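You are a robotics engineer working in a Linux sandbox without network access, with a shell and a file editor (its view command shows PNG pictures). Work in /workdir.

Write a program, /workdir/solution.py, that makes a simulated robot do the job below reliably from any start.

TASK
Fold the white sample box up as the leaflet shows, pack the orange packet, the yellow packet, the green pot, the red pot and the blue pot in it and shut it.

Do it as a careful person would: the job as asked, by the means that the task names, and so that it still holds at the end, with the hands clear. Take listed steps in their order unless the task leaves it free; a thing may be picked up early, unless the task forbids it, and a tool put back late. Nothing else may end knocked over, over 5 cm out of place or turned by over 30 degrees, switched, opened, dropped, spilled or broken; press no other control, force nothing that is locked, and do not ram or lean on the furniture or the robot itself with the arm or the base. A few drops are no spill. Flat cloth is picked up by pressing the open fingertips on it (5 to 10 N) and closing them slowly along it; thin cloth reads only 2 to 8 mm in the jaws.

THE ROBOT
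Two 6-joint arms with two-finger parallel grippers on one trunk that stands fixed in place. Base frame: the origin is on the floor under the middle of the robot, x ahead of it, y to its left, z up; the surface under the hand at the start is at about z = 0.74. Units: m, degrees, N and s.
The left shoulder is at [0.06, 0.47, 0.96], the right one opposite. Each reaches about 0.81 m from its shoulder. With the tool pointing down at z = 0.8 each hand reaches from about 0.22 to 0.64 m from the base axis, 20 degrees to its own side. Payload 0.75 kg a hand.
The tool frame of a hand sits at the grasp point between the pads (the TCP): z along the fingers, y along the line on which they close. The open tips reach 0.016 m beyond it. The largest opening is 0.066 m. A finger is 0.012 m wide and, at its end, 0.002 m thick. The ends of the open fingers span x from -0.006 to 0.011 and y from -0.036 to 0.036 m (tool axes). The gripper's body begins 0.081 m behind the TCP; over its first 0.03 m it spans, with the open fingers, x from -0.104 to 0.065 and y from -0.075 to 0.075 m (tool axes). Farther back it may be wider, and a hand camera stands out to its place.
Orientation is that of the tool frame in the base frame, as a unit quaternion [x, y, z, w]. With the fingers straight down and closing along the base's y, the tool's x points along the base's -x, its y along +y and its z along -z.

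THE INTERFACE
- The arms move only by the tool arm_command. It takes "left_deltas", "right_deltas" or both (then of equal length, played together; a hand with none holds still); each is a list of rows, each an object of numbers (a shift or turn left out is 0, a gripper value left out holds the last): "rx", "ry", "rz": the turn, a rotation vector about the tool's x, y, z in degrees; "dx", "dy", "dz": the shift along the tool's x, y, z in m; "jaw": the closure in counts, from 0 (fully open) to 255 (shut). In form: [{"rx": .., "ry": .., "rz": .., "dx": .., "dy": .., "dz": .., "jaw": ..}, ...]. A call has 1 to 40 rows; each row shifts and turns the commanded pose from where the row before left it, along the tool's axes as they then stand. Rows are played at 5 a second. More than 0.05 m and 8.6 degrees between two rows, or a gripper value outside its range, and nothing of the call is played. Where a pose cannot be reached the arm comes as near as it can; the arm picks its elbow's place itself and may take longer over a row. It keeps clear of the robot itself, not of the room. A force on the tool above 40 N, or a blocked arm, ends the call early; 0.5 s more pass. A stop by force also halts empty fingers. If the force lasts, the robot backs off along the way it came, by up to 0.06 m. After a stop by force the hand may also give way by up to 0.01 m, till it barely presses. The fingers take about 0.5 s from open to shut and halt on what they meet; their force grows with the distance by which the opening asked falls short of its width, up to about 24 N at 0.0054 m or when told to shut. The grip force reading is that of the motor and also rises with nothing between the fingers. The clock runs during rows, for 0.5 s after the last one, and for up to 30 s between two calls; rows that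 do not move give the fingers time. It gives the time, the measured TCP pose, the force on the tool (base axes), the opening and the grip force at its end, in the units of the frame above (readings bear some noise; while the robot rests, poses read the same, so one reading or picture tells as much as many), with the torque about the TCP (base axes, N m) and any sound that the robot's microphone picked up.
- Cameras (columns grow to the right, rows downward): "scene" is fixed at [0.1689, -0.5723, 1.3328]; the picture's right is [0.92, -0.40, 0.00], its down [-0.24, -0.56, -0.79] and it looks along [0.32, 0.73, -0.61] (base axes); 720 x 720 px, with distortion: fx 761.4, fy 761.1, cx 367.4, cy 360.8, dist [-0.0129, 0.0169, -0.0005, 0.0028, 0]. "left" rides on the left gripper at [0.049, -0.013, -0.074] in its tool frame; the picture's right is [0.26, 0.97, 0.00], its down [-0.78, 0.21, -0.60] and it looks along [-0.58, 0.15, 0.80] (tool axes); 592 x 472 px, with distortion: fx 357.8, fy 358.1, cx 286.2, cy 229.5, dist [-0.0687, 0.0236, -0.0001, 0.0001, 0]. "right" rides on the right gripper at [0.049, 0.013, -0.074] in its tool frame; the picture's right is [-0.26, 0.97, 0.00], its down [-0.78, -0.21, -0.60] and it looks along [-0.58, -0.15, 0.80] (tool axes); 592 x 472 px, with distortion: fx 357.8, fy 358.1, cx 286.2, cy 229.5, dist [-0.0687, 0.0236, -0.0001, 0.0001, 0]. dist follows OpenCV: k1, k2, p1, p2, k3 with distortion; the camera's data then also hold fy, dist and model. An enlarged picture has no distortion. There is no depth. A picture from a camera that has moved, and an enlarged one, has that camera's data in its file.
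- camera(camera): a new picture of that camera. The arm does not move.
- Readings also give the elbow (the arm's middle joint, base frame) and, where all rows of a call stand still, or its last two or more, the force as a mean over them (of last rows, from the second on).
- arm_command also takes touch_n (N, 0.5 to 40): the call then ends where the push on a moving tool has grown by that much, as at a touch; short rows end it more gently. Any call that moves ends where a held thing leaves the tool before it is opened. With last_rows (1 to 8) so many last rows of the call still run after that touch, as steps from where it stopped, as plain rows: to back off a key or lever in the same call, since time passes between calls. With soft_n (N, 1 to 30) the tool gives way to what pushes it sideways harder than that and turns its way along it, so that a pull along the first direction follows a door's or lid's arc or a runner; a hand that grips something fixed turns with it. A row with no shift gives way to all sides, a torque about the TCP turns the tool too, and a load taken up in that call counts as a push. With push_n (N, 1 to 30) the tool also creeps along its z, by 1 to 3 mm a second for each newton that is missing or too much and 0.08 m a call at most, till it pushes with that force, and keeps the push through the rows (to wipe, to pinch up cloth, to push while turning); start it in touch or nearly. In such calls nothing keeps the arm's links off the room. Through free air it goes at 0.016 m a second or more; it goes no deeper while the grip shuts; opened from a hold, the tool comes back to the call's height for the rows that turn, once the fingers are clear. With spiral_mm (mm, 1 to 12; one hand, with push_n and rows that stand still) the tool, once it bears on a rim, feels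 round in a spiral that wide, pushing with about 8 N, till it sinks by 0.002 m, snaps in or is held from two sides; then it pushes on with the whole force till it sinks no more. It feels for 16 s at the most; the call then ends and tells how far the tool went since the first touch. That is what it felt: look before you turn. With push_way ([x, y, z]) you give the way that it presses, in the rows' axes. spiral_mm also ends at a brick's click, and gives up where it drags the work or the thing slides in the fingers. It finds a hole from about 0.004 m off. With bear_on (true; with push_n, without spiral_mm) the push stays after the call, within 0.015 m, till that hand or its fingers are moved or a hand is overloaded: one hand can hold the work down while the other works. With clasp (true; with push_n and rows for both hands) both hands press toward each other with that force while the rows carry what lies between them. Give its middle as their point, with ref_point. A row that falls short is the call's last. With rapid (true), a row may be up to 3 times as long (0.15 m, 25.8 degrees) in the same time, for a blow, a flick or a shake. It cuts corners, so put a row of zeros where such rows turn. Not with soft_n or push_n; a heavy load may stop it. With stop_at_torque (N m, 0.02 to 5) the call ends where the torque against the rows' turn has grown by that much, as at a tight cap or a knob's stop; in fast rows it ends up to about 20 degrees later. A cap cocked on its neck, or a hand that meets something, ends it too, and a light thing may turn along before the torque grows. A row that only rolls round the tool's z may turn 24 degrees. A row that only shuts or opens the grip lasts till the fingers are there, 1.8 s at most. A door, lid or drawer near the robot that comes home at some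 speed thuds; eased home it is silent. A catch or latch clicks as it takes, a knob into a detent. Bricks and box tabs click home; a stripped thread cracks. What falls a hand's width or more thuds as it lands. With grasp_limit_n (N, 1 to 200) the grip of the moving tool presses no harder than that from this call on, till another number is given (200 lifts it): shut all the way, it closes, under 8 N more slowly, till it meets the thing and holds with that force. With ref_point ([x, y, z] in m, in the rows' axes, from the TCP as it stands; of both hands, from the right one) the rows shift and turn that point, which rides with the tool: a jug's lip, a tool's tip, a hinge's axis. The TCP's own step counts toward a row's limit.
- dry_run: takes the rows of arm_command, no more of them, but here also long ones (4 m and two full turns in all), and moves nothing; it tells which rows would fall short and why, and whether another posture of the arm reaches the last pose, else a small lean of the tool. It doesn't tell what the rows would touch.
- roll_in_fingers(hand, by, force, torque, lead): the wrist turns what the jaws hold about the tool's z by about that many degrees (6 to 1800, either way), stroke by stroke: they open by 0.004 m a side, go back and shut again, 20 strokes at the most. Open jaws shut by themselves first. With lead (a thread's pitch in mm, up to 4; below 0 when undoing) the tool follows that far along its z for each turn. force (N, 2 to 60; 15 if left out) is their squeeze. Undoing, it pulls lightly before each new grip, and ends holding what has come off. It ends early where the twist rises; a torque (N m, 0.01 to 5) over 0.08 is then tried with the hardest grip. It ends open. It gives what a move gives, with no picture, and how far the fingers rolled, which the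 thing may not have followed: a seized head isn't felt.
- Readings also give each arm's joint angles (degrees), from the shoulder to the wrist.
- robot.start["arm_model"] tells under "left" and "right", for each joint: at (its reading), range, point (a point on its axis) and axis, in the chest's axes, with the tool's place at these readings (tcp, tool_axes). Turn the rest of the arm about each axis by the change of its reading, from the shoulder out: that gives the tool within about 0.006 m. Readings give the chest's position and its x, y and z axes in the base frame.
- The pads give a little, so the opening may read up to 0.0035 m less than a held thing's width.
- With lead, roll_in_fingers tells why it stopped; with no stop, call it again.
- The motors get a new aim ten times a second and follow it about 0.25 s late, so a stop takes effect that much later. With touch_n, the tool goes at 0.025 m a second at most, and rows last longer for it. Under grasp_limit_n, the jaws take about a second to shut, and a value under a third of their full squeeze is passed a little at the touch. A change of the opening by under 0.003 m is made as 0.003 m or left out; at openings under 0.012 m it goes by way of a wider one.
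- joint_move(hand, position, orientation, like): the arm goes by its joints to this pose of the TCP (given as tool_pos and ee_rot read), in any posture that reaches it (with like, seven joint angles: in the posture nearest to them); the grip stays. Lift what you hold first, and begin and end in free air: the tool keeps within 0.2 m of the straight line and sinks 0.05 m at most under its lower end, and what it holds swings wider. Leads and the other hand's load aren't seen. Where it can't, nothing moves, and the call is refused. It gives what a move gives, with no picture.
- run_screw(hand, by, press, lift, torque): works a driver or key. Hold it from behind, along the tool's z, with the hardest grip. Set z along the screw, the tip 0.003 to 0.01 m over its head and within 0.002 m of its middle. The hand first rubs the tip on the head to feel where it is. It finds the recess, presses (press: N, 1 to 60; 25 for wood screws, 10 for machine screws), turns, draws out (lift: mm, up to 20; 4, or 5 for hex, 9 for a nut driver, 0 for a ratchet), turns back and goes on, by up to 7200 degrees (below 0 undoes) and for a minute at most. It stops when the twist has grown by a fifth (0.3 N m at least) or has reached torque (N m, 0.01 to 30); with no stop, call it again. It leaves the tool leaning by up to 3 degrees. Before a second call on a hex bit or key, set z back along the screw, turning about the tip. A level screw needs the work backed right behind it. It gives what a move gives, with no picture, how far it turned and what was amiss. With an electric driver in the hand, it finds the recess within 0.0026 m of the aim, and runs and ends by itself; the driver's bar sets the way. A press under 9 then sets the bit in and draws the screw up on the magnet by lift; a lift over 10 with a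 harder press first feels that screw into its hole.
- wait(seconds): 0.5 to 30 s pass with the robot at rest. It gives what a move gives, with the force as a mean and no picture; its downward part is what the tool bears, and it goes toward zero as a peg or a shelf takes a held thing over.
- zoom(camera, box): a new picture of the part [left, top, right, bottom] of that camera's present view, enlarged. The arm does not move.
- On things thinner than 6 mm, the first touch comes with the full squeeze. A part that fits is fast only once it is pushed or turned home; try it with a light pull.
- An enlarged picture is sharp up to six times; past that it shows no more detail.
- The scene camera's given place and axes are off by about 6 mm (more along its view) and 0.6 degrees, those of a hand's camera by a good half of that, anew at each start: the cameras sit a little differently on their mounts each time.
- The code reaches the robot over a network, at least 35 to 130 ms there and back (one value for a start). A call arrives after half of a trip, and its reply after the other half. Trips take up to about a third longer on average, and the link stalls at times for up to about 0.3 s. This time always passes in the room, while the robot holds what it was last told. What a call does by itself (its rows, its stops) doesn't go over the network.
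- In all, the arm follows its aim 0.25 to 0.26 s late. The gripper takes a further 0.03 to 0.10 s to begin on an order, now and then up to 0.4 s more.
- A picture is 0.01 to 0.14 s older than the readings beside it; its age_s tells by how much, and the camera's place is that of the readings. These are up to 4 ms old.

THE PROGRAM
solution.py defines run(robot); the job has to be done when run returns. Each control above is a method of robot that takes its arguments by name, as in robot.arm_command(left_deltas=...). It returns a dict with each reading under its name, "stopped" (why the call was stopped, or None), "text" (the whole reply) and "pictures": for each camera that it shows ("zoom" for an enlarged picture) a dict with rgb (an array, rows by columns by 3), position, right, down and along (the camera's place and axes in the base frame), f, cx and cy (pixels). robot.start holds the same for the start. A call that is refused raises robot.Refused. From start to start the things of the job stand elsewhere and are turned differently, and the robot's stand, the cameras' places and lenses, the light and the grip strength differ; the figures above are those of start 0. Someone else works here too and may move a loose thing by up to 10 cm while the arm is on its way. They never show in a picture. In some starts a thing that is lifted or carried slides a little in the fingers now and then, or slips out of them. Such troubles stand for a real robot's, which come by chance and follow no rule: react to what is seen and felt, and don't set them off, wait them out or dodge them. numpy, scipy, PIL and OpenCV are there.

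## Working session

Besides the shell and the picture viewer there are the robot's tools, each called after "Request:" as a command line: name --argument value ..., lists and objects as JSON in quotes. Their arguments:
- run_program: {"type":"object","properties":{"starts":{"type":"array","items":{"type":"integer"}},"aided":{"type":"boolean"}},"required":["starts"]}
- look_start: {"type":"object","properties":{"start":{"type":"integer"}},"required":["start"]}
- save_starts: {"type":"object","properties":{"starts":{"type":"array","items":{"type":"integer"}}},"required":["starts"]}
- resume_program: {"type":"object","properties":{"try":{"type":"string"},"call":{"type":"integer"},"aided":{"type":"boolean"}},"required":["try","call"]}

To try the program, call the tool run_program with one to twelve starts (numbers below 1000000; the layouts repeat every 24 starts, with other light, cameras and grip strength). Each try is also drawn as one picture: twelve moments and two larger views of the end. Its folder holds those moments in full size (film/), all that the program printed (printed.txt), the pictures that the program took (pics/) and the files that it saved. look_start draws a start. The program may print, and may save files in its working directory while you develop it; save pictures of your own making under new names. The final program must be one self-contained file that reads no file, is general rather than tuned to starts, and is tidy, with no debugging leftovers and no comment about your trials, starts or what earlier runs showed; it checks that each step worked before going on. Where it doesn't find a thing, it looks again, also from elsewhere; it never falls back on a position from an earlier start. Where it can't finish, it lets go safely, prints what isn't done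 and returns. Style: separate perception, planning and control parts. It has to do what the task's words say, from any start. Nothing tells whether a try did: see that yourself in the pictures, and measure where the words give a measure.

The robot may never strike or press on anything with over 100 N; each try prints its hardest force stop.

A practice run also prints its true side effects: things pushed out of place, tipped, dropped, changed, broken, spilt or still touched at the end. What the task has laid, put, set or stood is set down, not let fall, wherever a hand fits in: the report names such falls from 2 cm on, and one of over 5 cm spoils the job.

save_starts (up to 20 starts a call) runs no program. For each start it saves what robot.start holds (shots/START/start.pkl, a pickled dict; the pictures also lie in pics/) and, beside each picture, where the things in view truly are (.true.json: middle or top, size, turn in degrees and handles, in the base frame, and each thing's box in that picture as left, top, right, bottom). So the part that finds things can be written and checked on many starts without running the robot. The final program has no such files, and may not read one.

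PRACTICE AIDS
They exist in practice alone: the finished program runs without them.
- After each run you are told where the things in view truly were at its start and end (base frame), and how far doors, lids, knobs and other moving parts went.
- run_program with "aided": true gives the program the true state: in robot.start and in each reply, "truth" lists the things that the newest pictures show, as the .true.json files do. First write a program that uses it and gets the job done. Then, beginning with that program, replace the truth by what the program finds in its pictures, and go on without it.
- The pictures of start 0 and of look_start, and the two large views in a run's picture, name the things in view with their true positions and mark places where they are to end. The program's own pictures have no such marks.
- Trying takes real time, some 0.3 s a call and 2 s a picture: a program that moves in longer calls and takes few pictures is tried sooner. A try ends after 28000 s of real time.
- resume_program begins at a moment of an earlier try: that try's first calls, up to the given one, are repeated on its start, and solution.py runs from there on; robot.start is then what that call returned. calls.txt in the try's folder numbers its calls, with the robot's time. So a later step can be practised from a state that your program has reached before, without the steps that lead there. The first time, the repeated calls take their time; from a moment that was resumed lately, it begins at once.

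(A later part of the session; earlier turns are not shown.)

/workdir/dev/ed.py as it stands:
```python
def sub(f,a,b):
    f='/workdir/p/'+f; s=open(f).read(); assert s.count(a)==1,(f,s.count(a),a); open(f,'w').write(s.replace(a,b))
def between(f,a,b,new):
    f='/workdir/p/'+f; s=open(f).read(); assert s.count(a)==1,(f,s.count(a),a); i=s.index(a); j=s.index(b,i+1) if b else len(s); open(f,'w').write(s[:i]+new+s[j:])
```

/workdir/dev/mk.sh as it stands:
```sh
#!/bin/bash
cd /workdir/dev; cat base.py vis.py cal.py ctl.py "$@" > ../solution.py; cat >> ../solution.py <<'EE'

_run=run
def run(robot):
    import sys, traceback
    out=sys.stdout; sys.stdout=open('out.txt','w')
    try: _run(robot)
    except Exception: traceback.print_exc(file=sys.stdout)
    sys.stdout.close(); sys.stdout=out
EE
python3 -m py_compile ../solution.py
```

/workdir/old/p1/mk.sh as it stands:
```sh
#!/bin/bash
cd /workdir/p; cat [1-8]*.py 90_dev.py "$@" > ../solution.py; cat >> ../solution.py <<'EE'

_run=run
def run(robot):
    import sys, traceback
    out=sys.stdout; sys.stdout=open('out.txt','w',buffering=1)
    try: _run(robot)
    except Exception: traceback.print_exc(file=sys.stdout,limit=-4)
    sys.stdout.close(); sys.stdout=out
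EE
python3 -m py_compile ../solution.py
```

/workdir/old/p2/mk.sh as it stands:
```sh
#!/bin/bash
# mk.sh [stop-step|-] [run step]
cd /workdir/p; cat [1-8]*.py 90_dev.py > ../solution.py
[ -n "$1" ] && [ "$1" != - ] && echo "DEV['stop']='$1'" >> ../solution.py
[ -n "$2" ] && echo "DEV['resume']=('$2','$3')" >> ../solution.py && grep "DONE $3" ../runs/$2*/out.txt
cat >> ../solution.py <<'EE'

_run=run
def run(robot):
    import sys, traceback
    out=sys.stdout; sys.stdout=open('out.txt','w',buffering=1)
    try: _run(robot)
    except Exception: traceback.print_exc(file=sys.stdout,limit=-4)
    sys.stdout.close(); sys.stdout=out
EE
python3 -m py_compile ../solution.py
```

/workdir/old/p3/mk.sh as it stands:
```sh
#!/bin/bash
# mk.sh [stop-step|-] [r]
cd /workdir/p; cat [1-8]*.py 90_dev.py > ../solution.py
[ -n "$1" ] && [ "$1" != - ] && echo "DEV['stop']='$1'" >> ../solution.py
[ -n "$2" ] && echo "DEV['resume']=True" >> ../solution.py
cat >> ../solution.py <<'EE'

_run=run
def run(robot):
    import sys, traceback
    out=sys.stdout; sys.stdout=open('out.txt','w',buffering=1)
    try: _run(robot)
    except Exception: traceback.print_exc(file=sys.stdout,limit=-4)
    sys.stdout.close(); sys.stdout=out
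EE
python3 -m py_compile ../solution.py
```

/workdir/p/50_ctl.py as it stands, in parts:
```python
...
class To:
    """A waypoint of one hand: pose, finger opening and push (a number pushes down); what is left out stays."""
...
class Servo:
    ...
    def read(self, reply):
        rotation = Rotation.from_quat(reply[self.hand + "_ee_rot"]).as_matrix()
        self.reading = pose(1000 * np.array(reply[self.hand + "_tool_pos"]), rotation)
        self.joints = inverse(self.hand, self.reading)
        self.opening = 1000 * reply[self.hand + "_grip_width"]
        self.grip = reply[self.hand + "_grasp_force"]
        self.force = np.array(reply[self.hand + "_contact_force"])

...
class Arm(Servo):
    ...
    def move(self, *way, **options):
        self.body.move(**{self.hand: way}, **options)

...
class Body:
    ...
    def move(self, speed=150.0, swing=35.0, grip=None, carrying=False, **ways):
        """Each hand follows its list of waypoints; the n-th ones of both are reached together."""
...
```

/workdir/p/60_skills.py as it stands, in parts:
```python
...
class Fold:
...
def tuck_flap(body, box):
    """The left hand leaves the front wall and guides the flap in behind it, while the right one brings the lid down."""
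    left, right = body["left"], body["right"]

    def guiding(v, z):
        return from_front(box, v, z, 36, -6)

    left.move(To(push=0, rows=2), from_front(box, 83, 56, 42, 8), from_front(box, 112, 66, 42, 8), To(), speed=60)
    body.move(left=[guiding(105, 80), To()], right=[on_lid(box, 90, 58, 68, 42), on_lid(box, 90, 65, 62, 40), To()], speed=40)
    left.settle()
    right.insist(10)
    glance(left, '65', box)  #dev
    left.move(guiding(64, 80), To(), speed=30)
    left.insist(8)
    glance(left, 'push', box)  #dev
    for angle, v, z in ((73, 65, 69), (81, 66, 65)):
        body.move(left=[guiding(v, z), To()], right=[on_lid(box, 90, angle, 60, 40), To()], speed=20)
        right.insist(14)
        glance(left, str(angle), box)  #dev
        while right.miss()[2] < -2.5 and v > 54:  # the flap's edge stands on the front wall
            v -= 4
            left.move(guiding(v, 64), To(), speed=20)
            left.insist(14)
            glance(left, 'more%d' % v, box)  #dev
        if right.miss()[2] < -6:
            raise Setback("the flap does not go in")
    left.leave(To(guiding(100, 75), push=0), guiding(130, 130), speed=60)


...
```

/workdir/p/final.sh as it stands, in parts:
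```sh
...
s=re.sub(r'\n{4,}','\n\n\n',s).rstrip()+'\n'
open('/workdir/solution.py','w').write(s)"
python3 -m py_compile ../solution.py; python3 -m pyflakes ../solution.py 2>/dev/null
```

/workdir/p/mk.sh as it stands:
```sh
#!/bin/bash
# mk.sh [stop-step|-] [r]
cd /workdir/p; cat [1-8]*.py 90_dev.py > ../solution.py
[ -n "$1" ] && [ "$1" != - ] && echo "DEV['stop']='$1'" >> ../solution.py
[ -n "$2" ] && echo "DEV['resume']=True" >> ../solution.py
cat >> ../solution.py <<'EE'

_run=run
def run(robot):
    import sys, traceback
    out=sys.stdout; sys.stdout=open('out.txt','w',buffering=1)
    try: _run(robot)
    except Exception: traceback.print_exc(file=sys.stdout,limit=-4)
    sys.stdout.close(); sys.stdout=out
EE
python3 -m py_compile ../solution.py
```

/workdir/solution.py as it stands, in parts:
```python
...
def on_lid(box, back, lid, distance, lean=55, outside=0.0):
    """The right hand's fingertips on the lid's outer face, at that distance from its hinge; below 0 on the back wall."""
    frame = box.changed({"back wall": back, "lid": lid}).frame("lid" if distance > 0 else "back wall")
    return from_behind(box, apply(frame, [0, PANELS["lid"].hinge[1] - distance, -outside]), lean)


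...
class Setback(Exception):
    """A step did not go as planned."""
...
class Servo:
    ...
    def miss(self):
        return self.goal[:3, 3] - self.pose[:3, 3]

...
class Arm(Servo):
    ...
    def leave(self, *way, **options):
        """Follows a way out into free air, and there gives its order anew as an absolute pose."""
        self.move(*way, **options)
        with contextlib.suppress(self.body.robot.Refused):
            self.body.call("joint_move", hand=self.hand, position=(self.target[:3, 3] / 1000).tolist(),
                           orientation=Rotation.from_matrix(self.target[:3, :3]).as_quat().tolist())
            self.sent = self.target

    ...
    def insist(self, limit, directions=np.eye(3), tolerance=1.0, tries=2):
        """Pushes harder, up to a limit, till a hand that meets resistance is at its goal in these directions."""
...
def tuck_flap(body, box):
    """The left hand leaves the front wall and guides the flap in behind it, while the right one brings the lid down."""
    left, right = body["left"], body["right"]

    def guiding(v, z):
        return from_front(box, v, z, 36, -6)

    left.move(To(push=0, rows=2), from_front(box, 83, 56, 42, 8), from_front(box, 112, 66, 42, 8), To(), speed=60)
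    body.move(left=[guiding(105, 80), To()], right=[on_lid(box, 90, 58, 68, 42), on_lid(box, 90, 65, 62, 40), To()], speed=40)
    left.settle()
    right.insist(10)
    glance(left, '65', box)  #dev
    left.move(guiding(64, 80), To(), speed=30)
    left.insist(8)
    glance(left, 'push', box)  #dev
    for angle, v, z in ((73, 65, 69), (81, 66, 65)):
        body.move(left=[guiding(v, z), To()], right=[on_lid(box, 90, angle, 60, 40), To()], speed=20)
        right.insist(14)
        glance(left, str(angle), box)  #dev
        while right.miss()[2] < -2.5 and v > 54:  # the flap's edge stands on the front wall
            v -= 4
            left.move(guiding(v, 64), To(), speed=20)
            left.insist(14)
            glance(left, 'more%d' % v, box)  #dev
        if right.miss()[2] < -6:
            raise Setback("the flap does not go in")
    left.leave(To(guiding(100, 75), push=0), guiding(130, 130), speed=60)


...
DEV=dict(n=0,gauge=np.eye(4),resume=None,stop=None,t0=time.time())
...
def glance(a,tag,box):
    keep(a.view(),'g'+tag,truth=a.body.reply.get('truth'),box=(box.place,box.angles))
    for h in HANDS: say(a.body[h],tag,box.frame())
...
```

Request:
resume_program --try "085_start16" --call 972 --aided true

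```text
start 16: the program ran to its end; ended at 2023 s after 45 calls; force stops 0; side effects: none; picture: runs/086_start16/film.png
truly, at the start (base frame, m): white sample box middle [0.344, -0.018, 0.741], turned -180.0 degrees; orange packet middle [0.552, -0.062, 0.75], turned 14.0 degrees; white sample box inside top [0.344, -0.019, 0.743], turned -180.0 degrees; yellow packet middle [0.543, -0.212, 0.75], turned 1.0 degrees; green pot middle [0.487, 0.206, 0.75], turned -45.0 degrees; red pot middle [0.545, 0.105, 0.75], turned -103.0 degrees; blue pot middle [0.541, 0.003, 0.75], turned -89.0 degrees; white sample box inner wall middle [0.343, 0.142, 0.741], turned to 0.0 degrees (shut 90.0, open 0.0); white sample box wall top middle [0.344, 0.116, 0.741], turned to -0.0 degrees (shut 90.0, open 0.0); white sample box front wall middle [0.344, 0.088, 0.741], turned to -0.0 degrees (shut 90.0, open 0.0); white sample box lid middle [0.345, -0.224, 0.741], turned to 0.0 degrees (shut 90.0, open 0.0); white sample box back wall middle [0.345, -0.123, 0.741], turned to -0.0 degrees (shut 90.0, open 0.0); white sample box left front ear middle [0.469, 0.091, 0.741], turned to -0.0 degrees (shut 90.0, open 0.0); white sample box left lid wing middle [0.461, -0.226, 0.741], turned to 0.0 degrees (shut 90.0, open 0.0); white sample box left back ear middle [0.47, -0.122, 0.741], turned to 0.0 degrees (shut 90.0, open 0.0); white sample box lid flap middle [0.346, -0.32, 0.741], turned to 0.0 degrees (shut 90.0, open 0.0)
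truly, at the end (base frame, m): white sample box inside top [0.344, 0.007, 0.743], turned -179.0 degrees; upright grey clip middle [0.375, -0.41, 0.753], turned -90.0 degrees; upright grey clip middle [0.375, -0.446, 0.753], turned -90.0 degrees; upright grey clip middle [0.375, -0.482, 0.753], turned -90.0 degrees; upright grey clip middle [0.375, -0.518, 0.753], turned -90.0 degrees; small red t-shirt middle [0.426, 0.505, 0.742], its own corners (two of the hem, then the upper outer ends) [[0.194, 0.339, 0.742], [0.194, 0.672, 0.742], [0.541, 0.758, 0.743], [0.541, 0.253, 0.743]], the middle of its top edge [0.629, 0.505, 0.742], 100% lying open; long sample strip middle [0.575, -0.41, 0.768], turned -90.0 degrees; short sample strip middle [0.562, -0.446, 0.762], turned -90.0 degrees; medium sample strip middle [0.567, -0.482, 0.765], turned -90.0 degrees; long sample strip middle [0.575, -0.518, 0.768], turned -90.0 degrees; white sample box wall top middle [0.344, 0.087, 0.789], turned to 90.7 degrees (shut 90.0, open 0.0); white sample box back wall middle [0.345, -0.074, 0.766], turned to 87.5 degrees (shut 90.0, open 0.0); white sample box front wall middle [0.344, 0.09, 0.766], turned to 89.4 degrees (shut 90.0, open 0.0); white sample box right back ear middle [0.27, -0.071, 0.766], turned to 89.4 degrees (shut 90.0, open 0.0); white sample box inner wall middle [0.344, 0.083, 0.766], turned to 88.5 degrees (shut 90.0, open 0.0); white sample box lid flap middle [0.344, 0.079, 0.763], turned to 84.7 degrees (shut 90.0, open 0.0)
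truly, parts that move: white sample box inner wall turns from 90 (shut) to 0 (open) degrees: 0 at the start, -1.2 to 107.4 on the way, 88.5 at the end; white sample box wall top turns from 90 (shut) to 0 (open) degrees: -0 at the start, -0 to 102.5 on the way, 90.7 at the end; white sample box front wall turns from 90 (shut) to 0 (open) degrees: -0 at the start, -0.1 to 90.7 on the way, 89.4 at the end; white sample box lid turns from 90 (shut) to 0 (open) degrees: 0 at the start, -0.1 to 94.9 on the way, 94.9 at the end; white sample box back wall turns from 90 (shut) to 0 (open) degrees: -0 at the start, -1.3 to 90.5 on the way, 87.5 at the end; white sample box left front ear turns from 90 (shut) to 0 (open) degrees: -0 at the start, -5.5 to 123.5 on the way, 89.6 at the end; white sample box left lid wing turns from 90 (shut) to 0 (open) degrees: 0 at the start, 0 to 154.4 on the way, 90.1 at the end; white sample box left back ear turns from 90 (shut) to 0 (open) degrees: 0 at the start, -5.4 to 151.7 on the way, 89.4 at the end
```

```bash
cd /workdir; cut -c1-170 runs/086_start16/out.txt
```

```text
resume /workdir/runs/085_start16/m972.pack.pkl 0.9
LOOK 001 r m972 136 0.83  [349.  10.   1.] err [-0.4  0.   0.2] *BW=24(24) *FL=65(65)
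  . pin      l tip [ 0.3 74.4 54.5] miss [-0. -0.  0.] F [ 1. -2. 26.] w39.6 g0 WT=90 FW=89 IW=89 EFF=90 SN=89 SF=89 ENB=91 EFB=90 BW=24 @345,12,2,1
  . up       r tip [  2.4 -66.1 164.8] miss [-2.  2. -1.] F [-3. -4.  1.] w49.8 g0 WT=91 FW=89 IW=89 FL=65 LID=9 EFF=90 WF=90 WN=94 SN=89 @345,12,2,1
  . ajar     r tip [  2.6 -27.1 101. ] miss [-2. -1. -5.] F [-3. -3.  4.] w49.8 g0 LID=48 WT=91 FW=89 IW=88 FL=65 EFF=90 BW=90 WF=90 WN=94 @345,12,1,1
  . 65       l tip [  0.4 112.6  74.6] miss [-0.  1. -0.] F [ 0. -0. -3.] w39.9 g0 LID=68 FL=65 WT=91 FW=89 IW=88 BW=90 EFF=90 EFB=90 WN=94 @345,13,1,1
  . 65       r tip [  1.7 -28.9  74.9] miss [-2. -1. -1.] F [1. 2. 4.] w49.8 g0 LID=68 FL=65 WT=91 FW=89 IW=88 BW=90 EFF=90 EFB=90 WN=94 @345,13,1,1
  . push     l tip [ 0.1 68.1 75. ] miss [-0.  4. -1.] F [1. 2. 0.] w39.9 g0 FL=109 LID=73 WT=91 IW=88 FW=89 BW=87 EFF=90 EFB=90 ENB=91 @346,13,1,1
  . push     r tip [  2.1 -31.   73.4] miss [-2.  1.  0.] F [-0. -2.  3.] w49.9 g0 FL=109 LID=73 WT=91 IW=88 FW=89 BW=87 EFF=90 EFB=90 ENB=91 @346,13,1,1
  . 73       l tip [-1.5 71.4 66.2] miss [ 1.  2. -3.] F [0. 1. 1.] w40.0 g0 LID=85 WT=91 FL=91 FW=89 IW=88 BW=87 EFF=90 EFB=89 ENB=89 @346,9,1,1
  . 73       r tip [  1.6 -30.6  62.9] miss [-2.  2.  2.] F [ 0. -2.  5.] w49.8 g0 LID=85 WT=91 FL=91 FW=89 IW=88 BW=87 EFF=90 EFB=89 ENB=89 @346,9,1,1
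  . 81       l tip [-4.6 69.9 63.6] miss [ 4.  4. -4.] F [-0. -1.  3.] w39.9 g0 WT=91 LID=92 FL=88 IW=88 FW=89 BW=88 EFF=90 ENB=89 EFB=89 @345,10,1,1
  . 81       r tip [ -2.8 -24.2  56. ] miss [ 3. -2.  1.] F [-2. -2.  2.] w49.8 g0 WT=91 LID=92 FL=88 IW=88 FW=89 BW=88 EFF=90 ENB=89 EFB=89 @345,10,1,1
  . home     r tip [ -2.7 -24.1  52.7] miss [ 3. -1. -5.] F [-1. -1. 26.] w49.8 g0 LID=94 BW=88 ENB=90 EFB=91 WN=93 FL=86 WT=91 WF=90 SN=90 @344,9,1,1
  . off      r tip [ -0.9 -25.1 116.3] miss [ 1. -0.  1.] F [ 1.  1. -2.] w49.8 g0 LID=95 WT=91 BW=88 FW=89 IW=88 ENB=89 EFB=89 FL=85 WN=93 @344,9,1,1
LOOK 006 l m1012 187 0.72  [349.   6.   1.] err [ 0.2 -0.3  0.2] *BW=87(-) *LID=96(95)
LOOK 007 l m1012 410 0.79  [349.   6.   1.] err [ 0.4 -0.   0.2] *BW=87(88) *LID=92(95)
== DONE shut call 1017 t 2023 real 2120
The box is folded, packed and shut.
```

```bash
cd /workdir/p; ./mk.sh - r; sed -i 's/guiding(105, 80)/guiding(105, 86)/; s/guiding(64, 80)/guiding(64, 86)/' ../solution.py; grep -n "guiding(64" ../solution.py
```

```text
1503:    left.move(guiding(64, 86), To(), speed=30)
```

Request:
resume_program --try "085_start16" --call 972 --aided true

```text
start 16: the program ran to its end; ended at 2423 s after 195 calls; force stops 4, the hardest at 44 N; side effects: none; picture: runs/087_start16/film.png
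truly, at the start (base frame, m): white sample box middle [0.344, -0.018, 0.741], turned -180.0 degrees; orange packet middle [0.552, -0.062, 0.75], turned 14.0 degrees; white sample box inside top [0.344, -0.019, 0.743], turned -180.0 degrees; yellow packet middle [0.543, -0.212, 0.75], turned 1.0 degrees; green pot middle [0.487, 0.206, 0.75], turned -45.0 degrees; red pot middle [0.545, 0.105, 0.75], turned -103.0 degrees; blue pot middle [0.541, 0.003, 0.75], turned -89.0 degrees; white sample box inner wall middle [0.343, 0.142, 0.741], turned to 0.0 degrees (shut 90.0, open 0.0); white sample box wall top middle [0.344, 0.116, 0.741], turned to -0.0 degrees (shut 90.0, open 0.0); white sample box front wall middle [0.344, 0.088, 0.741], turned to -0.0 degrees (shut 90.0, open 0.0); white sample box lid middle [0.345, -0.224, 0.741], turned to 0.0 degrees (shut 90.0, open 0.0); white sample box back wall middle [0.345, -0.123, 0.741], turned to -0.0 degrees (shut 90.0, open 0.0); white sample box left front ear middle [0.469, 0.091, 0.741], turned to -0.0 degrees (shut 90.0, open 0.0); white sample box left lid wing middle [0.461, -0.226, 0.741], turned to 0.0 degrees (shut 90.0, open 0.0); white sample box left back ear middle [0.47, -0.122, 0.741], turned to 0.0 degrees (shut 90.0, open 0.0); white sample box lid flap middle [0.346, -0.32, 0.741], turned to 0.0 degrees (shut 90.0, open 0.0)
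truly, at the end (base frame, m): white sample box inside top [0.339, 0.021, 0.743], turned 180.0 degrees; upright grey clip middle [0.375, -0.41, 0.753], turned -90.0 degrees; upright grey clip middle [0.375, -0.446, 0.753], turned -90.0 degrees; upright grey clip middle [0.375, -0.482, 0.753], turned -90.0 degrees; upright grey clip middle [0.375, -0.518, 0.753], turned -90.0 degrees; small red t-shirt middle [0.426, 0.505, 0.742], its own corners (two of the hem, then the upper outer ends) [[0.194, 0.339, 0.742], [0.194, 0.672, 0.742], [0.541, 0.758, 0.743], [0.541, 0.253, 0.743]], the middle of its top edge [0.629, 0.505, 0.742], 100% lying open; long sample strip middle [0.575, -0.41, 0.768], turned -90.0 degrees; short sample strip middle [0.562, -0.446, 0.762], turned -90.0 degrees; medium sample strip middle [0.567, -0.482, 0.765], turned -90.0 degrees; long sample strip middle [0.575, -0.518, 0.768], turned -90.0 degrees; white sample box wall top middle [0.339, 0.101, 0.789], turned to 90.7 degrees (shut 90.0, open 0.0); white sample box front wall middle [0.339, 0.105, 0.766], turned to 89.4 degrees (shut 90.0, open 0.0); white sample box inner wall middle [0.339, 0.097, 0.766], turned to 88.4 degrees (shut 90.0, open 0.0); white sample box lid flap middle [0.339, 0.093, 0.765], turned to 85.4 degrees (shut 90.0, open 0.0); white sample box back wall middle [0.338, -0.06, 0.766], turned to 87.6 degrees (shut 90.0, open 0.0); leaflet middle [0.694, -0.53, 0.873], turned -90.0 degrees
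truly, parts that move: white sample box inner wall turns from 90 (shut) to 0 (open) degrees: 0 at the start, 0 to 89.1 on the way, 88.4 at the end; white sample box wall top turns from 90 (shut) to 0 (open) degrees: -0 at the start, -0 to 90.7 on the way, 90.7 at the end; white sample box front wall turns from 90 (shut) to 0 (open) degrees: -0 at the start, -0 to 90.6 on the way, 89.4 at the end; white sample box lid turns from 90 (shut) to 0 (open) degrees: 0 at the start, -0.1 to 94.9 on the way, 94.3 at the end; white sample box back wall turns from 90 (shut) to 0 (open) degrees: -0 at the start, -0 to 90.6 on the way, 87.6 at the end; white sample box left front ear turns from 90 (shut) to 0 (open) degrees: -0 at the start, -0 to -0 on the way, -0 at the end; white sample box left lid wing turns from 90 (shut) to 0 (open) degrees: 0 at the start, 0 to 90.4 on the way, 89.5 at the end; white sample box left back ear turns from 90 (shut) to 0 (open) degrees: 0 at the start, 0 to 92.8 on the way, 90.1 at the end
```

```bash
cd /workdir; cut -c1-150 runs/087_start16/out.txt | tail -n +5
```

```text
  . ajar     r tip [  2.5 -27.3 100.9] miss [-2. -0. -5.] F [-3. -3.  4.] w49.9 g0 LID=48 WT=90 FW=89 IW=89 FL=65 BW=90 WF=90 WN=94 EFB=90 @345,12,1,1
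  . 65       l tip [  1.1 112.3  80.1] miss [-1.  1. -0.] F [ 0. -0. -3.] w39.9 g0 LID=72 FL=65 WT=90 BW=90 FW=89 IW=89 ENB=91 EFB=90 WN=94 @345,12,1,
  . 65       r tip [ -1.5 -33.8  69.7] miss [1. 4. 4.] F [-1.  1.  4.] w50.1 g0 LID=72 FL=65 WT=90 BW=90 FW=89 IW=89 ENB=91 EFB=90 WN=94 @345,12,1,1
  . push     l tip [ 3.4 72.1 80.4] miss [-3. -0. -0.] F [-0.  5.  1.] w39.8 g0 FL=81 LID=78 WT=90 BW=87 IW=89 FW=89 ENB=91 EFB=90 WN=94 @346,11,1,1
  . push     r tip [ -0.4 -36.7  67.2] miss [0. 7. 6.] F [-1. -2.  6.] w49.7 g0 FL=81 LID=78 WT=90 BW=87 IW=89 FW=89 ENB=91 EFB=90 WN=94 @346,11,1,1
  . 73       l tip [ 5.2 71.6 78.4] miss [ -5.   1. -15.] F [-5. 15. 22.] w40.2 g1 FL=79 LID=80 WT=90 IW=89 FW=89 BW=86 ENB=89 EFB=89 WN=94 @348,11,1,
  . 73       r tip [  3.8 -34.9  67.1] miss [-4.  7. -2.] F [ -8. -19.  18.] w49.3 g0 FL=79 LID=80 WT=90 IW=89 FW=89 BW=86 ENB=89 EFB=89 WN=94 @348,11
   TEXT 999 ['stopped in row 4 (right hand): the force on the tool passed its limit at 40 N (the readings are from after the stop); the commanded pose
SETBACK 999 stopped in row 4 (right hand): the force on the tool passed its limit at 40 N (the readings are from after the stop); the commanded pose i
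LOOK 005 l m1007 210 0.92  [350.  20.   1.] err [0.2 2.5 0.1] LID=57(47)
  . pin      l tip [ 0.2 74.  54.4] miss [-0.  0.  0.] F [ 4. -5. 19.] w39.6 g0 WT=90 FW=89 IW=89 SF=89 SN=89 EFB=89 ENB=89 BW=51 LID=47 @346,22,2,1 t
  . up       r tip [  3.4 -89.7  36.1] miss [-3.  3.  1.] F [-2. -4.  1.] w49.9 g0 WT=90 BW=85 FW=89 IW=89 EFB=89 ENB=89 LID=46 FL=69 WF=90 @346,22,2,
  . ajar     r tip [  1.6 -29.5  96.9] miss [-2.  2. -1.] F [-2. -5.  2.] w49.9 g0 LID=60 WT=91 FW=89 IW=89 FL=69 BW=83 WF=90 WN=94 EFB=89 @345,23,2,1
  . 65       l tip [ -0.9 114.   79.3] miss [ 1. -1.  1.] F [-0.  1.  2.] w39.6 g0 LID=74 FL=69 WT=91 FW=89 BW=86 IW=89 EFB=89 WF=90 WN=93 @345,23,1,1
  . 65       r tip [  0.8 -28.2  74.4] miss [-1. -2. -0.] F [ 0. -0.  4.] w49.9 g0 LID=74 FL=69 WT=91 FW=89 BW=86 IW=89 EFB=89 WF=90 WN=93 @345,23,1,1
  . push     l tip [ 1.2 70.5 80.4] miss [-1.  2. -0.] F [-2.  3.  1.] w39.6 g0 FL=83 LID=77 WT=91 IW=89 FW=89 BW=86 WF=90 EFB=89 WN=93 @345,19,1,1
  . push     r tip [  1.6 -29.5  72.8] miss [-2. -0.  1.] F [0. 0. 1.] w49.9 g0 FL=83 LID=77 WT=91 IW=89 FW=89 BW=86 WF=90 EFB=89 WN=93 @345,19,1,1
  . 73       l tip [ 1.5 71.6 72. ] miss [-1.  1. -9.] F [-4. 11. 16.] w39.4 g0 FL=80 LID=79 WT=91 FW=89 IW=89 BW=86 EFB=89 WF=90 ENB=89 @345,18,1,1
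  . 73       r tip [  1.9 -28.7  69.1] miss [-2.  0. -4.] F [ -9. -17.  23.] w50.1 g1 FL=80 LID=79 WT=91 FW=89 IW=89 BW=86 EFB=89 WF=90 ENB=89 @345,18
   TEXT 1039 ['stopped in row 2 (left hand): the force on the tool passed its limit at 40 N (the readings are from after the stop); the commanded pose
SETBACK 1039 stopped in row 2 (left hand): the force on the tool passed its limit at 40 N (the readings are from after the stop); the commanded pose i
LOOK 009 l m1047 200 0.91  [348.  19.   1.] err [0.1 2.5 0.1] LID=57(47)
  . pin      l tip [ 0.8 73.8 54.6] miss [-1.  0.  0.] F [ 1. -4. 18.] w39.5 g0 WT=91 FW=89 IW=88 SF=89 SN=89 EFB=89 ENB=89 BW=51 LID=47 @344,21,1,1
  . up       r tip [  5.  -89.8  37.2] miss [-5.  3.  0.] F [-3. -4.  1.] w49.9 g0 WT=91 BW=86 FW=89 IW=88 EFB=89 ENB=89 LID=46 FL=69 WF=90 @344,21,2,
  . ajar     r tip [  2.4 -29.5  98.3] miss [-2.  2. -2.] F [-2. -4.  1.] w49.8 g0 LID=60 WT=91 FW=89 IW=88 FL=69 BW=82 WF=90 WN=93 EFB=89 @344,22,2,1
  . 65       l tip [  1.8 112.5  80.5] miss [-2.  1. -0.] F [ 1.  0. -2.] w39.6 g0 LID=75 FL=69 WT=91 BW=85 FW=89 IW=88 EFB=89 WF=90 ENB=89 @343,22,1,
  . 65       r tip [  1.1 -28.9  74.3] miss [-1. -1. -0.] F [-0. -0.  3.] w49.9 g0 LID=75 FL=69 WT=91 BW=85 FW=89 IW=88 EFB=89 WF=90 ENB=89 @343,22,1,
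  . push     l tip [ 2.6 70.  81.6] miss [-2.  2. -1.] F [1. 3. 1.] w39.6 g0 FL=83 LID=77 WT=91 IW=88 FW=89 BW=86 EFB=89 WF=90 ENB=89 @343,19,1,1
  . push     r tip [  1.2 -29.7  72.3] miss [-1. -0.  2.] F [ 1. -0.  3.] w49.9 g0 FL=83 LID=77 WT=91 IW=88 FW=89 BW=86 EFB=89 WF=90 ENB=89 @343,19,1,
  . 73       l tip [ 1.6 71.9 73.2] miss [ -1.   1. -10.] F [-4. 12. 21.] w39.8 g0 FL=77 LID=80 WT=91 FW=89 IW=88 BW=86 EFB=89 WF=90 ENB=89 @343,17,1,
  . 73       r tip [  1.8 -29.3  69.1] miss [-2.  1. -4.] F [ -7. -16.  20.] w50.3 g2 FL=77 LID=80 WT=91 FW=89 IW=88 BW=86 EFB=89 WF=90 ENB=89 @343,17
   TEXT 1076 ['stopped in row 3 (left hand): the force on the tool passed its limit at 40 N (the readings are from after the stop); the commanded pose
SETBACK 1076 stopped in row 3 (left hand): the force on the tool passed its limit at 40 N (the readings are from after the stop); the commanded pose i
LOOK 013 l m1084 203 0.91  [347.  31.   1.] err [0.  2.4 0.2] LID=57(47)
  . pin      l tip [ 0.3 74.3 54.6] miss [-0. -0.  0.] F [-0. -2. 15.] w39.8 g0 WT=91 FW=89 IW=88 SN=89 SF=89 ENB=88 EFB=89 BW=51 LID=47 @343,32,2,0
  . up       r tip [  6.  -90.3  36.8] miss [-6.  4.  1.] F [-2. -4.  2.] w50.1 g0 WT=91 BW=86 FW=89 IW=88 EFB=89 ENB=89 LID=46 FL=69 WF=90 @343,32,2,
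  . ajar     r tip [  2.4 -28.8  97.6] miss [-2.  1. -2.] F [-3. -3.  2.] w50.1 g0 LID=60 WT=91 FW=89 IW=88 FL=69 BW=83 WF=90 WN=92 EFB=90 @343,32,1,0
  . 65       l tip [  1.4 113.   81.5] miss [-1.  0. -1.] F [ 0.  0. -2.] w40.0 g0 LID=74 FL=69 WT=91 BW=85 FW=89 IW=88 WF=90 EFB=89 WN=92 @343,33,1,0
  . 65       r tip [  1.4 -28.9  75.2] miss [-1. -1. -1.] F [-1. -1.  3.] w50.1 g0 LID=74 FL=69 WT=91 BW=85 FW=89 IW=88 WF=90 EFB=89 WN=92 @343,33,1,0
  . push     l tip [ 1.7 70.2 80.9] miss [-2.  2. -1.] F [-1.  3.  2.] w40.0 g0 FL=85 LID=77 WT=91 IW=88 FW=89 BW=86 EFB=89 WF=90 WN=92 @343,30,1,1
  . push     r tip [  1.3 -30.2  72.6] miss [-1.  0.  1.] F [-1. -0.  1.] w50.1 g0 FL=85 LID=77 WT=91 IW=88 FW=89 BW=86 EFB=89 WF=90 WN=92 @343,30,1,1
  . 73       l tip [ 1.8 71.3 72.3] miss [-2.  2. -9.] F [-7. 13. 22.] w39.8 g0 FL=79 LID=79 WT=91 FW=89 IW=88 BW=86 EFB=89 WF=90 ENB=89 @343,28,1,1
  . 73       r tip [  2.6 -29.1  69.3] miss [-2.  1. -4.] F [ -8. -19.  21.] w50.4 g1 FL=79 LID=79 WT=91 FW=89 IW=88 BW=86 EFB=89 WF=90 ENB=89 @343,28
   TEXT 1111 ['stopped in row 2 (left hand): the force on the tool passed its limit at 44 N (the readings are from after the stop); the commanded pose
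SETBACK 1111 stopped in row 2 (left hand): the force on the tool passed its limit at 44 N (the readings are from after the stop); the commanded pose i
LOOK 017 l m1119 204 0.90  [347.  34.   0.] err [0.1 2.6 0.2] LID=57(47)
  . pin      l tip [ 1.4 74.2 54.7] miss [-1. -0. -0.] F [ 0. -1. 15.] w40.2 g0 WT=91 FW=89 IW=88 SF=89 SN=89 EFB=89 ENB=89 BW=51 LID=47 @343,35,1,0
  . up       r tip [  5.5 -90.8  37.2] miss [-5.  4.  0.] F [-3. -4.  0.] w50.2 g0 WT=91 BW=85 FW=89 IW=88 EFB=89 ENB=89 LID=46 FL=69 WF=90 @343,36,2,
  . ajar     r tip [  2.5 -28.3  98.6] miss [-2.  1. -3.] F [-2. -3.  2.] w50.2 g0 LID=60 WT=91 FW=89 IW=88 FL=69 BW=83 WF=90 WN=92 EFB=89 @342,36,2,0
  . 65       l tip [  1.6 111.8  80.1] miss [-2.  1. -0.] F [-0. -0. -3.] w40.2 g0 LID=75 FL=69 WT=91 BW=85 FW=89 IW=88 EFB=89 WF=90 WN=92 @342,36,1,0
  . 65       r tip [  1.  -29.   73.9] miss [-1. -1. -0.] F [-1.  1.  4.] w50.2 g0 LID=75 FL=69 WT=91 BW=85 FW=89 IW=88 EFB=89 WF=90 WN=92 @342,36,1,0
  . push     l tip [ 0.1 70.1 80.5] miss [-0.  2. -0.] F [-2.  5.  2.] w40.2 g0 FL=86 LID=76 WT=91 IW=88 FW=89 BW=85 EFB=89 WF=90 WN=92 @344,33,1,1
  . push     r tip [  2.7 -31.   73.6] miss [-3.  1.  0.] F [-0. -1.  2.] w50.2 g0 FL=86 LID=76 WT=91 IW=88 FW=89 BW=85 EFB=89 WF=90 WN=92 @344,33,1,1
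  . 73       l tip [ 3.1 76.2 63. ] miss [-3. -3.  0.] F [0. 7. 3.] w40.2 g0 FL=87 LID=74 WT=91 FW=89 IW=88 BW=90 WF=90 EFB=90 WN=92 @343,31,1,1
  . 73       r tip [  2.7 -27.5  69.9] miss [-3. -1. -5.] F [ -3. -10.  18.] w50.1 g0 FL=87 LID=74 WT=91 FW=89 IW=88 BW=90 WF=90 EFB=90 WN=92 @343,31,
  . more61   l tip [-0.2 68.7 58.7] miss [ 0.  0. -1.] F [ 1. -1.  1.] w40.2 g0 LID=92 WT=91 FL=88 FW=89 IW=88 BW=87 ENB=89 WN=92 EFB=89 @338,25,1,-1
  . more61   r tip [ -5.3 -25.   56.1] miss [ 5. -4.  9.] F [-1. -3.  2.] w50.1 g0 LID=92 WT=91 FL=88 FW=89 IW=88 BW=87 ENB=89 WN=92 EFB=89 @338,25,1,
  . 81       l tip [-0.6 74.5 59. ] miss [ 0. -0.  0.] F [ 3. -4. -2.] w40.2 g0 LID=95 WT=91 FW=89 IW=88 FL=85 BW=88 ENB=90 EFB=90 WN=92 @338,22,1,0
  . 81       r tip [ -4.3 -26.5  52.4] miss [4. 0. 5.] F [0. 5. 4.] w50.1 g0 LID=95 WT=91 FW=89 IW=88 FL=85 BW=88 ENB=90 EFB=90 WN=92 @338,22,1,0
  . home     r tip [ -4.2 -24.8  52.1] miss [ 4. -1. -4.] F [-3. -6. 24.] w50.3 g0 LID=92 BW=90 WT=91 FL=88 IW=88 ENB=91 EFB=90 WN=92 WF=90 @338,21,1,
  . off      r tip [  0.5 -24.5 116.2] miss [-1. -1.  2.] F [ 1.  2. -3.] w50.2 g0 LID=94 WT=91 BW=88 FL=85 FW=89 WF=90 EFB=90 IW=88 SF=90 @339,23,1,0
LOOK 023 l m1162 175 0.73  [343.  20.  -0.] err [ 0.6 -0.2  0. ] *BW=87(-) ?LID=90(94)
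LOOK 024 l m1162 457 0.83  [344.  21.  -0.] err [1.1 0.2 0.1] *BW=87(88) *LID=94(94)
== DONE shut call 1167 t 2423 real 721
The box is folded, packed and shut.
```

```bash
cd /workdir; cat > /tmp/e.py <<'EOF'
exec(open('/workdir/dev/ed.py').read())
sub('60_skills.py','left=[guiding(105, 80), To()]','left=[guiding(105, 78), To()]')
sub('60_skills.py','left.move(guiding(64, 80), To(), speed=30)','left.move(guiding(82, 77), guiding(63, 72), To(), speed=30)')
sub('60_skills.py','((73, 65, 69), (81, 66, 65))','((73, 64, 66), (81, 66, 65))')
EOF
python3 /tmp/e.py; cd p; ./mk.sh - r
```

```text
(no output)
```

Request:
resume_program --try "085_start16" --call 972 --aided true

```text
start 16: the program ran to its end; ended at 2022 s after 66 calls; force stops 0; side effects: none; picture: runs/088_start16/film.png
truly, at the start (base frame, m): white sample box middle [0.344, -0.018, 0.741], turned -180.0 degrees; orange packet middle [0.552, -0.062, 0.75], turned 14.0 degrees; white sample box inside top [0.344, -0.019, 0.743], turned -180.0 degrees; yellow packet middle [0.543, -0.212, 0.75], turned 1.0 degrees; green pot middle [0.487, 0.206, 0.75], turned -45.0 degrees; red pot middle [0.545, 0.105, 0.75], turned -103.0 degrees; blue pot middle [0.541, 0.003, 0.75], turned -89.0 degrees; white sample box inner wall middle [0.343, 0.142, 0.741], turned to 0.0 degrees (shut 90.0, open 0.0); white sample box wall top middle [0.344, 0.116, 0.741], turned to -0.0 degrees (shut 90.0, open 0.0); white sample box front wall middle [0.344, 0.088, 0.741], turned to -0.0 degrees (shut 90.0, open 0.0); white sample box lid middle [0.345, -0.224, 0.741], turned to 0.0 degrees (shut 90.0, open 0.0); white sample box back wall middle [0.345, -0.123, 0.741], turned to -0.0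 degrees (shut 90.0, open 0.0); white sample box left front ear middle [0.469, 0.091, 0.741], turned to -0.0 degrees (shut 90.0, open 0.0); white sample box left lid wing middle [0.461, -0.226, 0.741], turned to 0.0 degrees (shut 90.0, open 0.0); white sample box left back ear middle [0.47, -0.122, 0.741], turned to 0.0 degrees (shut 90.0, open 0.0); white sample box lid flap middle [0.346, -0.32, 0.741], turned to 0.0 degrees (shut 90.0, open 0.0)
truly, at the end (base frame, m): white sample box middle [0.343, 0.017, 0.741], turned 179.0 degrees; white sample box inside top [0.343, 0.015, 0.743], turned 179.0 degrees; upright grey clip middle [0.375, -0.41, 0.753], turned -90.0 degrees; upright grey clip middle [0.375, -0.446, 0.753], turned -90.0 degrees; upright grey clip middle [0.375, -0.482, 0.753], turned -90.0 degrees; upright grey clip middle [0.375, -0.518, 0.753], turned -90.0 degrees; small red t-shirt middle [0.426, 0.505, 0.742], its own corners (two of the hem, then the upper outer ends) [[0.194, 0.339, 0.742], [0.194, 0.672, 0.742], [0.541, 0.758, 0.743], [0.541, 0.253, 0.743]], the middle of its top edge [0.629, 0.505, 0.742], 100% lying open; long sample strip middle [0.575, -0.41, 0.768], turned -90.0 degrees; short sample strip middle [0.562, -0.446, 0.762], turned -90.0 degrees; medium sample strip middle [0.567, -0.482, 0.765], turned -90.0 degrees; long sample strip middle [0.575, -0.518, 0.768], turned -90.0 degrees; white sample box wall top middle [0.343, 0.095, 0.789], turned to 90.6 degrees (shut 90.0, open 0.0); white sample box front wall middle [0.343, 0.098, 0.766], turned to 89.4 degrees (shut 90.0, open 0.0); white sample box inner wall middle [0.343, 0.091, 0.766], turned to 88.6 degrees (shut 90.0, open 0.0); white sample box lid flap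 middle [0.343, 0.087, 0.77], turned to 87.1 degrees (shut 90.0, open 0.0); white sample box back wall middle [0.342, -0.066, 0.766], turned to 87.4 degrees (shut 90.0, open 0.0)
truly, parts that move: white sample box inner wall turns from 90 (shut) to 0 (open) degrees: 0 at the start, 0 to 89.1 on the way, 88.6 at the end; white sample box wall top turns from 90 (shut) to 0 (open) degrees: -0 at the start, -0 to 90.6 on the way, 90.6 at the end; white sample box front wall turns from 90 (shut) to 0 (open) degrees: -0 at the start, -0 to 89.8 on the way, 89.4 at the end; white sample box lid turns from 90 (shut) to 0 (open) degrees: 0 at the start, -0.1 to 92.7 on the way, 92.5 at the end; white sample box back wall turns from 90 (shut) to 0 (open) degrees: -0 at the start, -0 to 90.6 on the way, 87.4 at the end; white sample box left front ear turns from 90 (shut) to 0 (open) degrees: -0 at the start, -0 to -0 on the way, -0 at the end; white sample box left lid wing turns from 90 (shut) to 0 (open) degrees: 0 at the start, 0 to 90.4 on the way, 90.2 at the end; white sample box left back ear turns from 90 (shut) to 0 (open) degrees: 0 at the start, 0 to 92.3 on the way, 89.6 at the end
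```

```bash
cd /workdir; cut -c1-130 runs/088_start16/out.txt | tail -n +5
```

```text
  . ajar     r tip [  2.6 -26.7 100.4] miss [-3. -1. -4.] F [-2. -3.  3.] w49.8 g0 LID=48 WT=91 FW=89 IW=88 FL=65 BW=90 WF=90 WN=9
  . 65       l tip [  1.4 112.9  73.2] miss [-1.  0. -1.] F [ 1. -1. -2.] w39.9 g0 LID=68 FL=65 WT=91 FW=89 IW=88 BW=90 EFB=90 ENB
  . 65       r tip [  1.1 -29.3  73.6] miss [-1. -0.  0.] F [1. 0. 4.] w49.9 g0 LID=68 FL=65 WT=91 FW=89 IW=88 BW=90 EFB=90 ENB=91
  . push     l tip [ 0.4 71.8 63.6] miss [-0. -1.  2.] F [-0.  4. -5.] w39.6 g0 FL=106 WT=91 LID=66 IW=88 FW=89 BW=90 EFB=90 ENB=9
  . push     r tip [  1.9 -29.6  74.7] miss [-2. -0. -1.] F [-2. -5.  9.] w49.9 g0 FL=106 WT=91 LID=66 IW=88 FW=89 BW=90 EFB=90 EN
  . 73       l tip [ 1.2 74.8 61.2] miss [-1. -3. -1.] F [ 2.  2. -5.] w39.6 g0 FL=108 WT=91 LID=68 IW=88 FW=89 BW=91 EFB=91 ENB=9
  . 73       r tip [  3.6 -25.8  73.6] miss [-3. -2. -8.] F [-4. -7. 20.] w50.2 g1 FL=108 WT=91 LID=68 IW=88 FW=89 BW=91 EFB=91 EN
  . more60   l tip [ 1.3 68.1 58.8] miss [-1.  0. -1.] F [-2.  7. -3.] w39.9 g0 FL=123 WT=91 LID=78 IW=88 FW=89 BW=87 EFB=91 ENB=9
  . more60   r tip [  3.6 -26.8  68.1] miss [-3. -1. -3.] F [-1. -3. 16.] w50.1 g1 FL=123 WT=91 LID=78 IW=88 FW=89 BW=87 EFB=91 EN
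  . more56   l tip [ 2.2 67.5 56.3] miss [-2. -3.  2.] F [-6. 17. -1.] w40.0 g0 FL=122 WT=91 LID=80 IW=88 FW=89 BW=86 EFB=89 ENB=8
  . more56   r tip [  4.3 -28.   67. ] miss [-4. -0. -2.] F [-4. -9. 20.] w50.1 g1 FL=122 WT=91 LID=80 IW=88 FW=89 BW=86 EFB=89 EN
  . 81       l tip [ 3.9 70.6 57.2] miss [-4.  3.  2.] F [ 5.  5. -9.] w39.9 g0 FL=122 WT=91 LID=75 IW=88 FW=89 BW=90 EFB=90 ENB=9
  . 81       r tip [  5.6 -24.9  67.4] miss [ -5.  -1. -10.] F [ -4. -11.  24.] w50.1 g0 FL=122 WT=91 LID=75 IW=88 FW=89 BW=90 EFB
  . more62   l tip [ 3.2 71.  57.3] miss [-3. -1.  1.] F [ 4.  7. -7.] w39.3 g0 FL=122 WT=91 LID=75 IW=88 FW=89 BW=90 EFB=90 ENB=9
  . more62   r tip [  5.8 -24.6  67.3] miss [ -6.  -1. -10.] F [ -5. -14.  24.] w50.1 g1 FL=122 WT=91 LID=75 IW=88 FW=89 BW=90 EFB
  . more58   l tip [ 3.4 70.7 57.4] miss [-3. -5.  1.] F [-2. 21. -5.] w39.4 g0 FL=122 WT=91 LID=76 IW=88 FW=89 BW=90 EFB=90 ENB=9
  . more58   r tip [  6.1 -25.1  67.3] miss [ -6.  -1. -10.] F [ -7. -17.  27.] w50.1 g1 FL=122 WT=91 LID=76 IW=88 FW=89 BW=90 EFB
  . more54   l tip [ 4.7 68.7 54.4] miss [-5. -7.  4.] F [-2. 24. -3.] w39.4 g0 FL=121 WT=91 LID=80 IW=88 FW=89 BW=87 EFB=90 ENB=9
  . more54   r tip [  7.2 -27.3  66.2] miss [-7.  1. -9.] F [ -8. -20.  30.] w50.4 g2 FL=121 WT=91 LID=80 IW=88 FW=89 BW=87 EFB=90
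SETBACK 1024 the flap does not go in
LOOK 011 l m1033 245 0.95  [347.  14.  -0.] err [ 0.4 -0.3  0. ] *BW=87(-) *LID=93(92)
LOOK 012 l m1033 528 0.97  [347.  15.  -1.] err [ 0.2  0.1 -0. ] *BW=87(87) *LID=93(92)
== DONE shut call 1038 t 2022 real 214
The box is folded, packed and shut.
```

```bash
cd /workdir; cat > /tmp/e.py <<'EOF'
exec(open('/workdir/dev/ed.py').read())
between('60_skills.py','''    left.move(guiding(82, 77), guiding(63, 72)''','''def press_lid_home''','''    left.move(guiding(64, 78), To(), speed=30)
    left.insist(8)
    glance(left, 'push', box)  #dev
    body.move(left=[guiding(65, 69), To()], right=[on_lid(box, 90, 73, 60, 40), To()], speed=20)
    right.insist(14)
    glance(left, '73', box)  #dev
    for v, firmly in ((66, False), (60, True), (70, False), (57, True), (70, False), (54, True), (70, False)):
        body.move(left=[To(guiding(v, 65), push=0), To()], right=[on_lid(box, 90, 80, 60, 40), To()], speed=20)
        if firmly:  # a push takes the flap's edge off the front wall; a retreat lets it slide past the fingers
            left.insist(12)
        glance(left, 'v%d' % v, box)  #dev
        if right.miss()[2] > -4:
            return left.leave(To(guiding(100, 75), push=0), guiding(130, 130), speed=60)
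    raise Setback("the flap does not go in")


''')
EOF
python3 /tmp/e.py; cd p; ./mk.sh - r; 
# stress test: first sweep too high (fails), later ones as designed
python3 - <<'EOF'
s=open('/workdir/solution.py').read()
s=s.replace('guiding(105, 78)','guiding(105, DEV["z"][0])').replace('guiding(64, 78)','guiding(64, DEV["z"].pop(0))')
s+='\nDEV["z"]=[88,78,78,78,78,78,78,78]\n'
open('/workdir/solution.py','w').write(s)
EOF
```

```text
(no output)
```

Request:
resume_program --try "085_start16" --call 972 --aided true

```text
start 16: the program ran to its end; ended at 2025 s after 48 calls; force stops 0; side effects: none; picture: runs/089_start16/film.png
truly, at the start (base frame, m): white sample box middle [0.344, -0.018, 0.741], turned -180.0 degrees; orange packet middle [0.552, -0.062, 0.75], turned 14.0 degrees; white sample box inside top [0.344, -0.019, 0.743], turned -180.0 degrees; yellow packet middle [0.543, -0.212, 0.75], turned 1.0 degrees; green pot middle [0.487, 0.206, 0.75], turned -45.0 degrees; red pot middle [0.545, 0.105, 0.75], turned -103.0 degrees; blue pot middle [0.541, 0.003, 0.75], turned -89.0 degrees; white sample box inner wall middle [0.343, 0.142, 0.741], turned to 0.0 degrees (shut 90.0, open 0.0); white sample box wall top middle [0.344, 0.116, 0.741], turned to -0.0 degrees (shut 90.0, open 0.0); white sample box front wall middle [0.344, 0.088, 0.741], turned to -0.0 degrees (shut 90.0, open 0.0); white sample box lid middle [0.345, -0.224, 0.741], turned to 0.0 degrees (shut 90.0, open 0.0); white sample box back wall middle [0.345, -0.123, 0.741], turned to -0.0 degrees (shut 90.0, open 0.0); white sample box left front ear middle [0.469, 0.091, 0.741], turned to -0.0 degrees (shut 90.0, open 0.0); white sample box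 left lid wing middle [0.461, -0.226, 0.741], turned to 0.0 degrees (shut 90.0, open 0.0); white sample box left back ear middle [0.47, -0.122, 0.741], turned to 0.0 degrees (shut 90.0, open 0.0); white sample box lid flap middle [0.346, -0.32, 0.741], turned to 0.0 degrees (shut 90.0, open 0.0)
truly, at the end (base frame, m): white sample box inside top [0.343, 0.006, 0.743], turned 178.0 degrees; upright grey clip middle [0.375, -0.41, 0.753], turned -90.0 degrees; upright grey clip middle [0.375, -0.446, 0.753], turned -90.0 degrees; upright grey clip middle [0.375, -0.482, 0.753], turned -90.0 degrees; upright grey clip middle [0.375, -0.518, 0.753], turned -90.0 degrees; small red t-shirt middle [0.426, 0.505, 0.742], its own corners (two of the hem, then the upper outer ends) [[0.194, 0.339, 0.742], [0.194, 0.672, 0.742], [0.541, 0.758, 0.743], [0.541, 0.253, 0.743]], the middle of its top edge [0.629, 0.505, 0.742], 100% lying open; long sample strip middle [0.575, -0.41, 0.768], turned -90.0 degrees; short sample strip middle [0.562, -0.446, 0.762], turned -90.0 degrees; medium sample strip middle [0.567, -0.482, 0.765], turned -90.0 degrees; long sample strip middle [0.575, -0.518, 0.768], turned -90.0 degrees; white sample box wall top middle [0.345, 0.086, 0.789], turned to 90.7 degrees (shut 90.0, open 0.0); white sample box back wall middle [0.34, -0.075, 0.766], turned to 87.6 degrees (shut 90.0, open 0.0); white sample box front wall middle [0.345, 0.09, 0.766], turned to 89.4 degrees (shut 90.0, open 0.0); white sample box inner wall middle [0.345, 0.082, 0.766], turned to 88.5 degrees (shut 90.0, open 0.0); white sample box lid flap middle [0.345, 0.078, 0.765], turned to 85.4 degrees (shut 90.0, open 0.0); leaflet middle [0.694, -0.53, 0.873], turned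 -90.0 degrees
truly, parts that move: white sample box inner wall turns from 90 (shut) to 0 (open) degrees: 0 at the start, 0 to 89.1 on the way, 88.5 at the end; white sample box wall top turns from 90 (shut) to 0 (open) degrees: -0 at the start, -0 to 90.7 on the way, 90.7 at the end; white sample box front wall turns from 90 (shut) to 0 (open) degrees: -0 at the start, -0 to 90.6 on the way, 89.4 at the end; white sample box lid turns from 90 (shut) to 0 (open) degrees: 0 at the start, -0.1 to 94.3 on the way, 94.3 at the end; white sample box back wall turns from 90 (shut) to 0 (open) degrees: -0 at the start, -0 to 91 on the way, 87.6 at the end; white sample box left front ear turns from 90 (shut) to 0 (open) degrees: -0 at the start, -0 to -0 on the way, -0 at the end; white sample box left lid wing turns from 90 (shut) to 0 (open) degrees: 0 at the start, 0 to 90.4 on the way, 90.1 at the end; white sample box left back ear turns from 90 (shut) to 0 (open) degrees: 0 at the start, 0 to 101.9 on the way, 90.3 at the end
```

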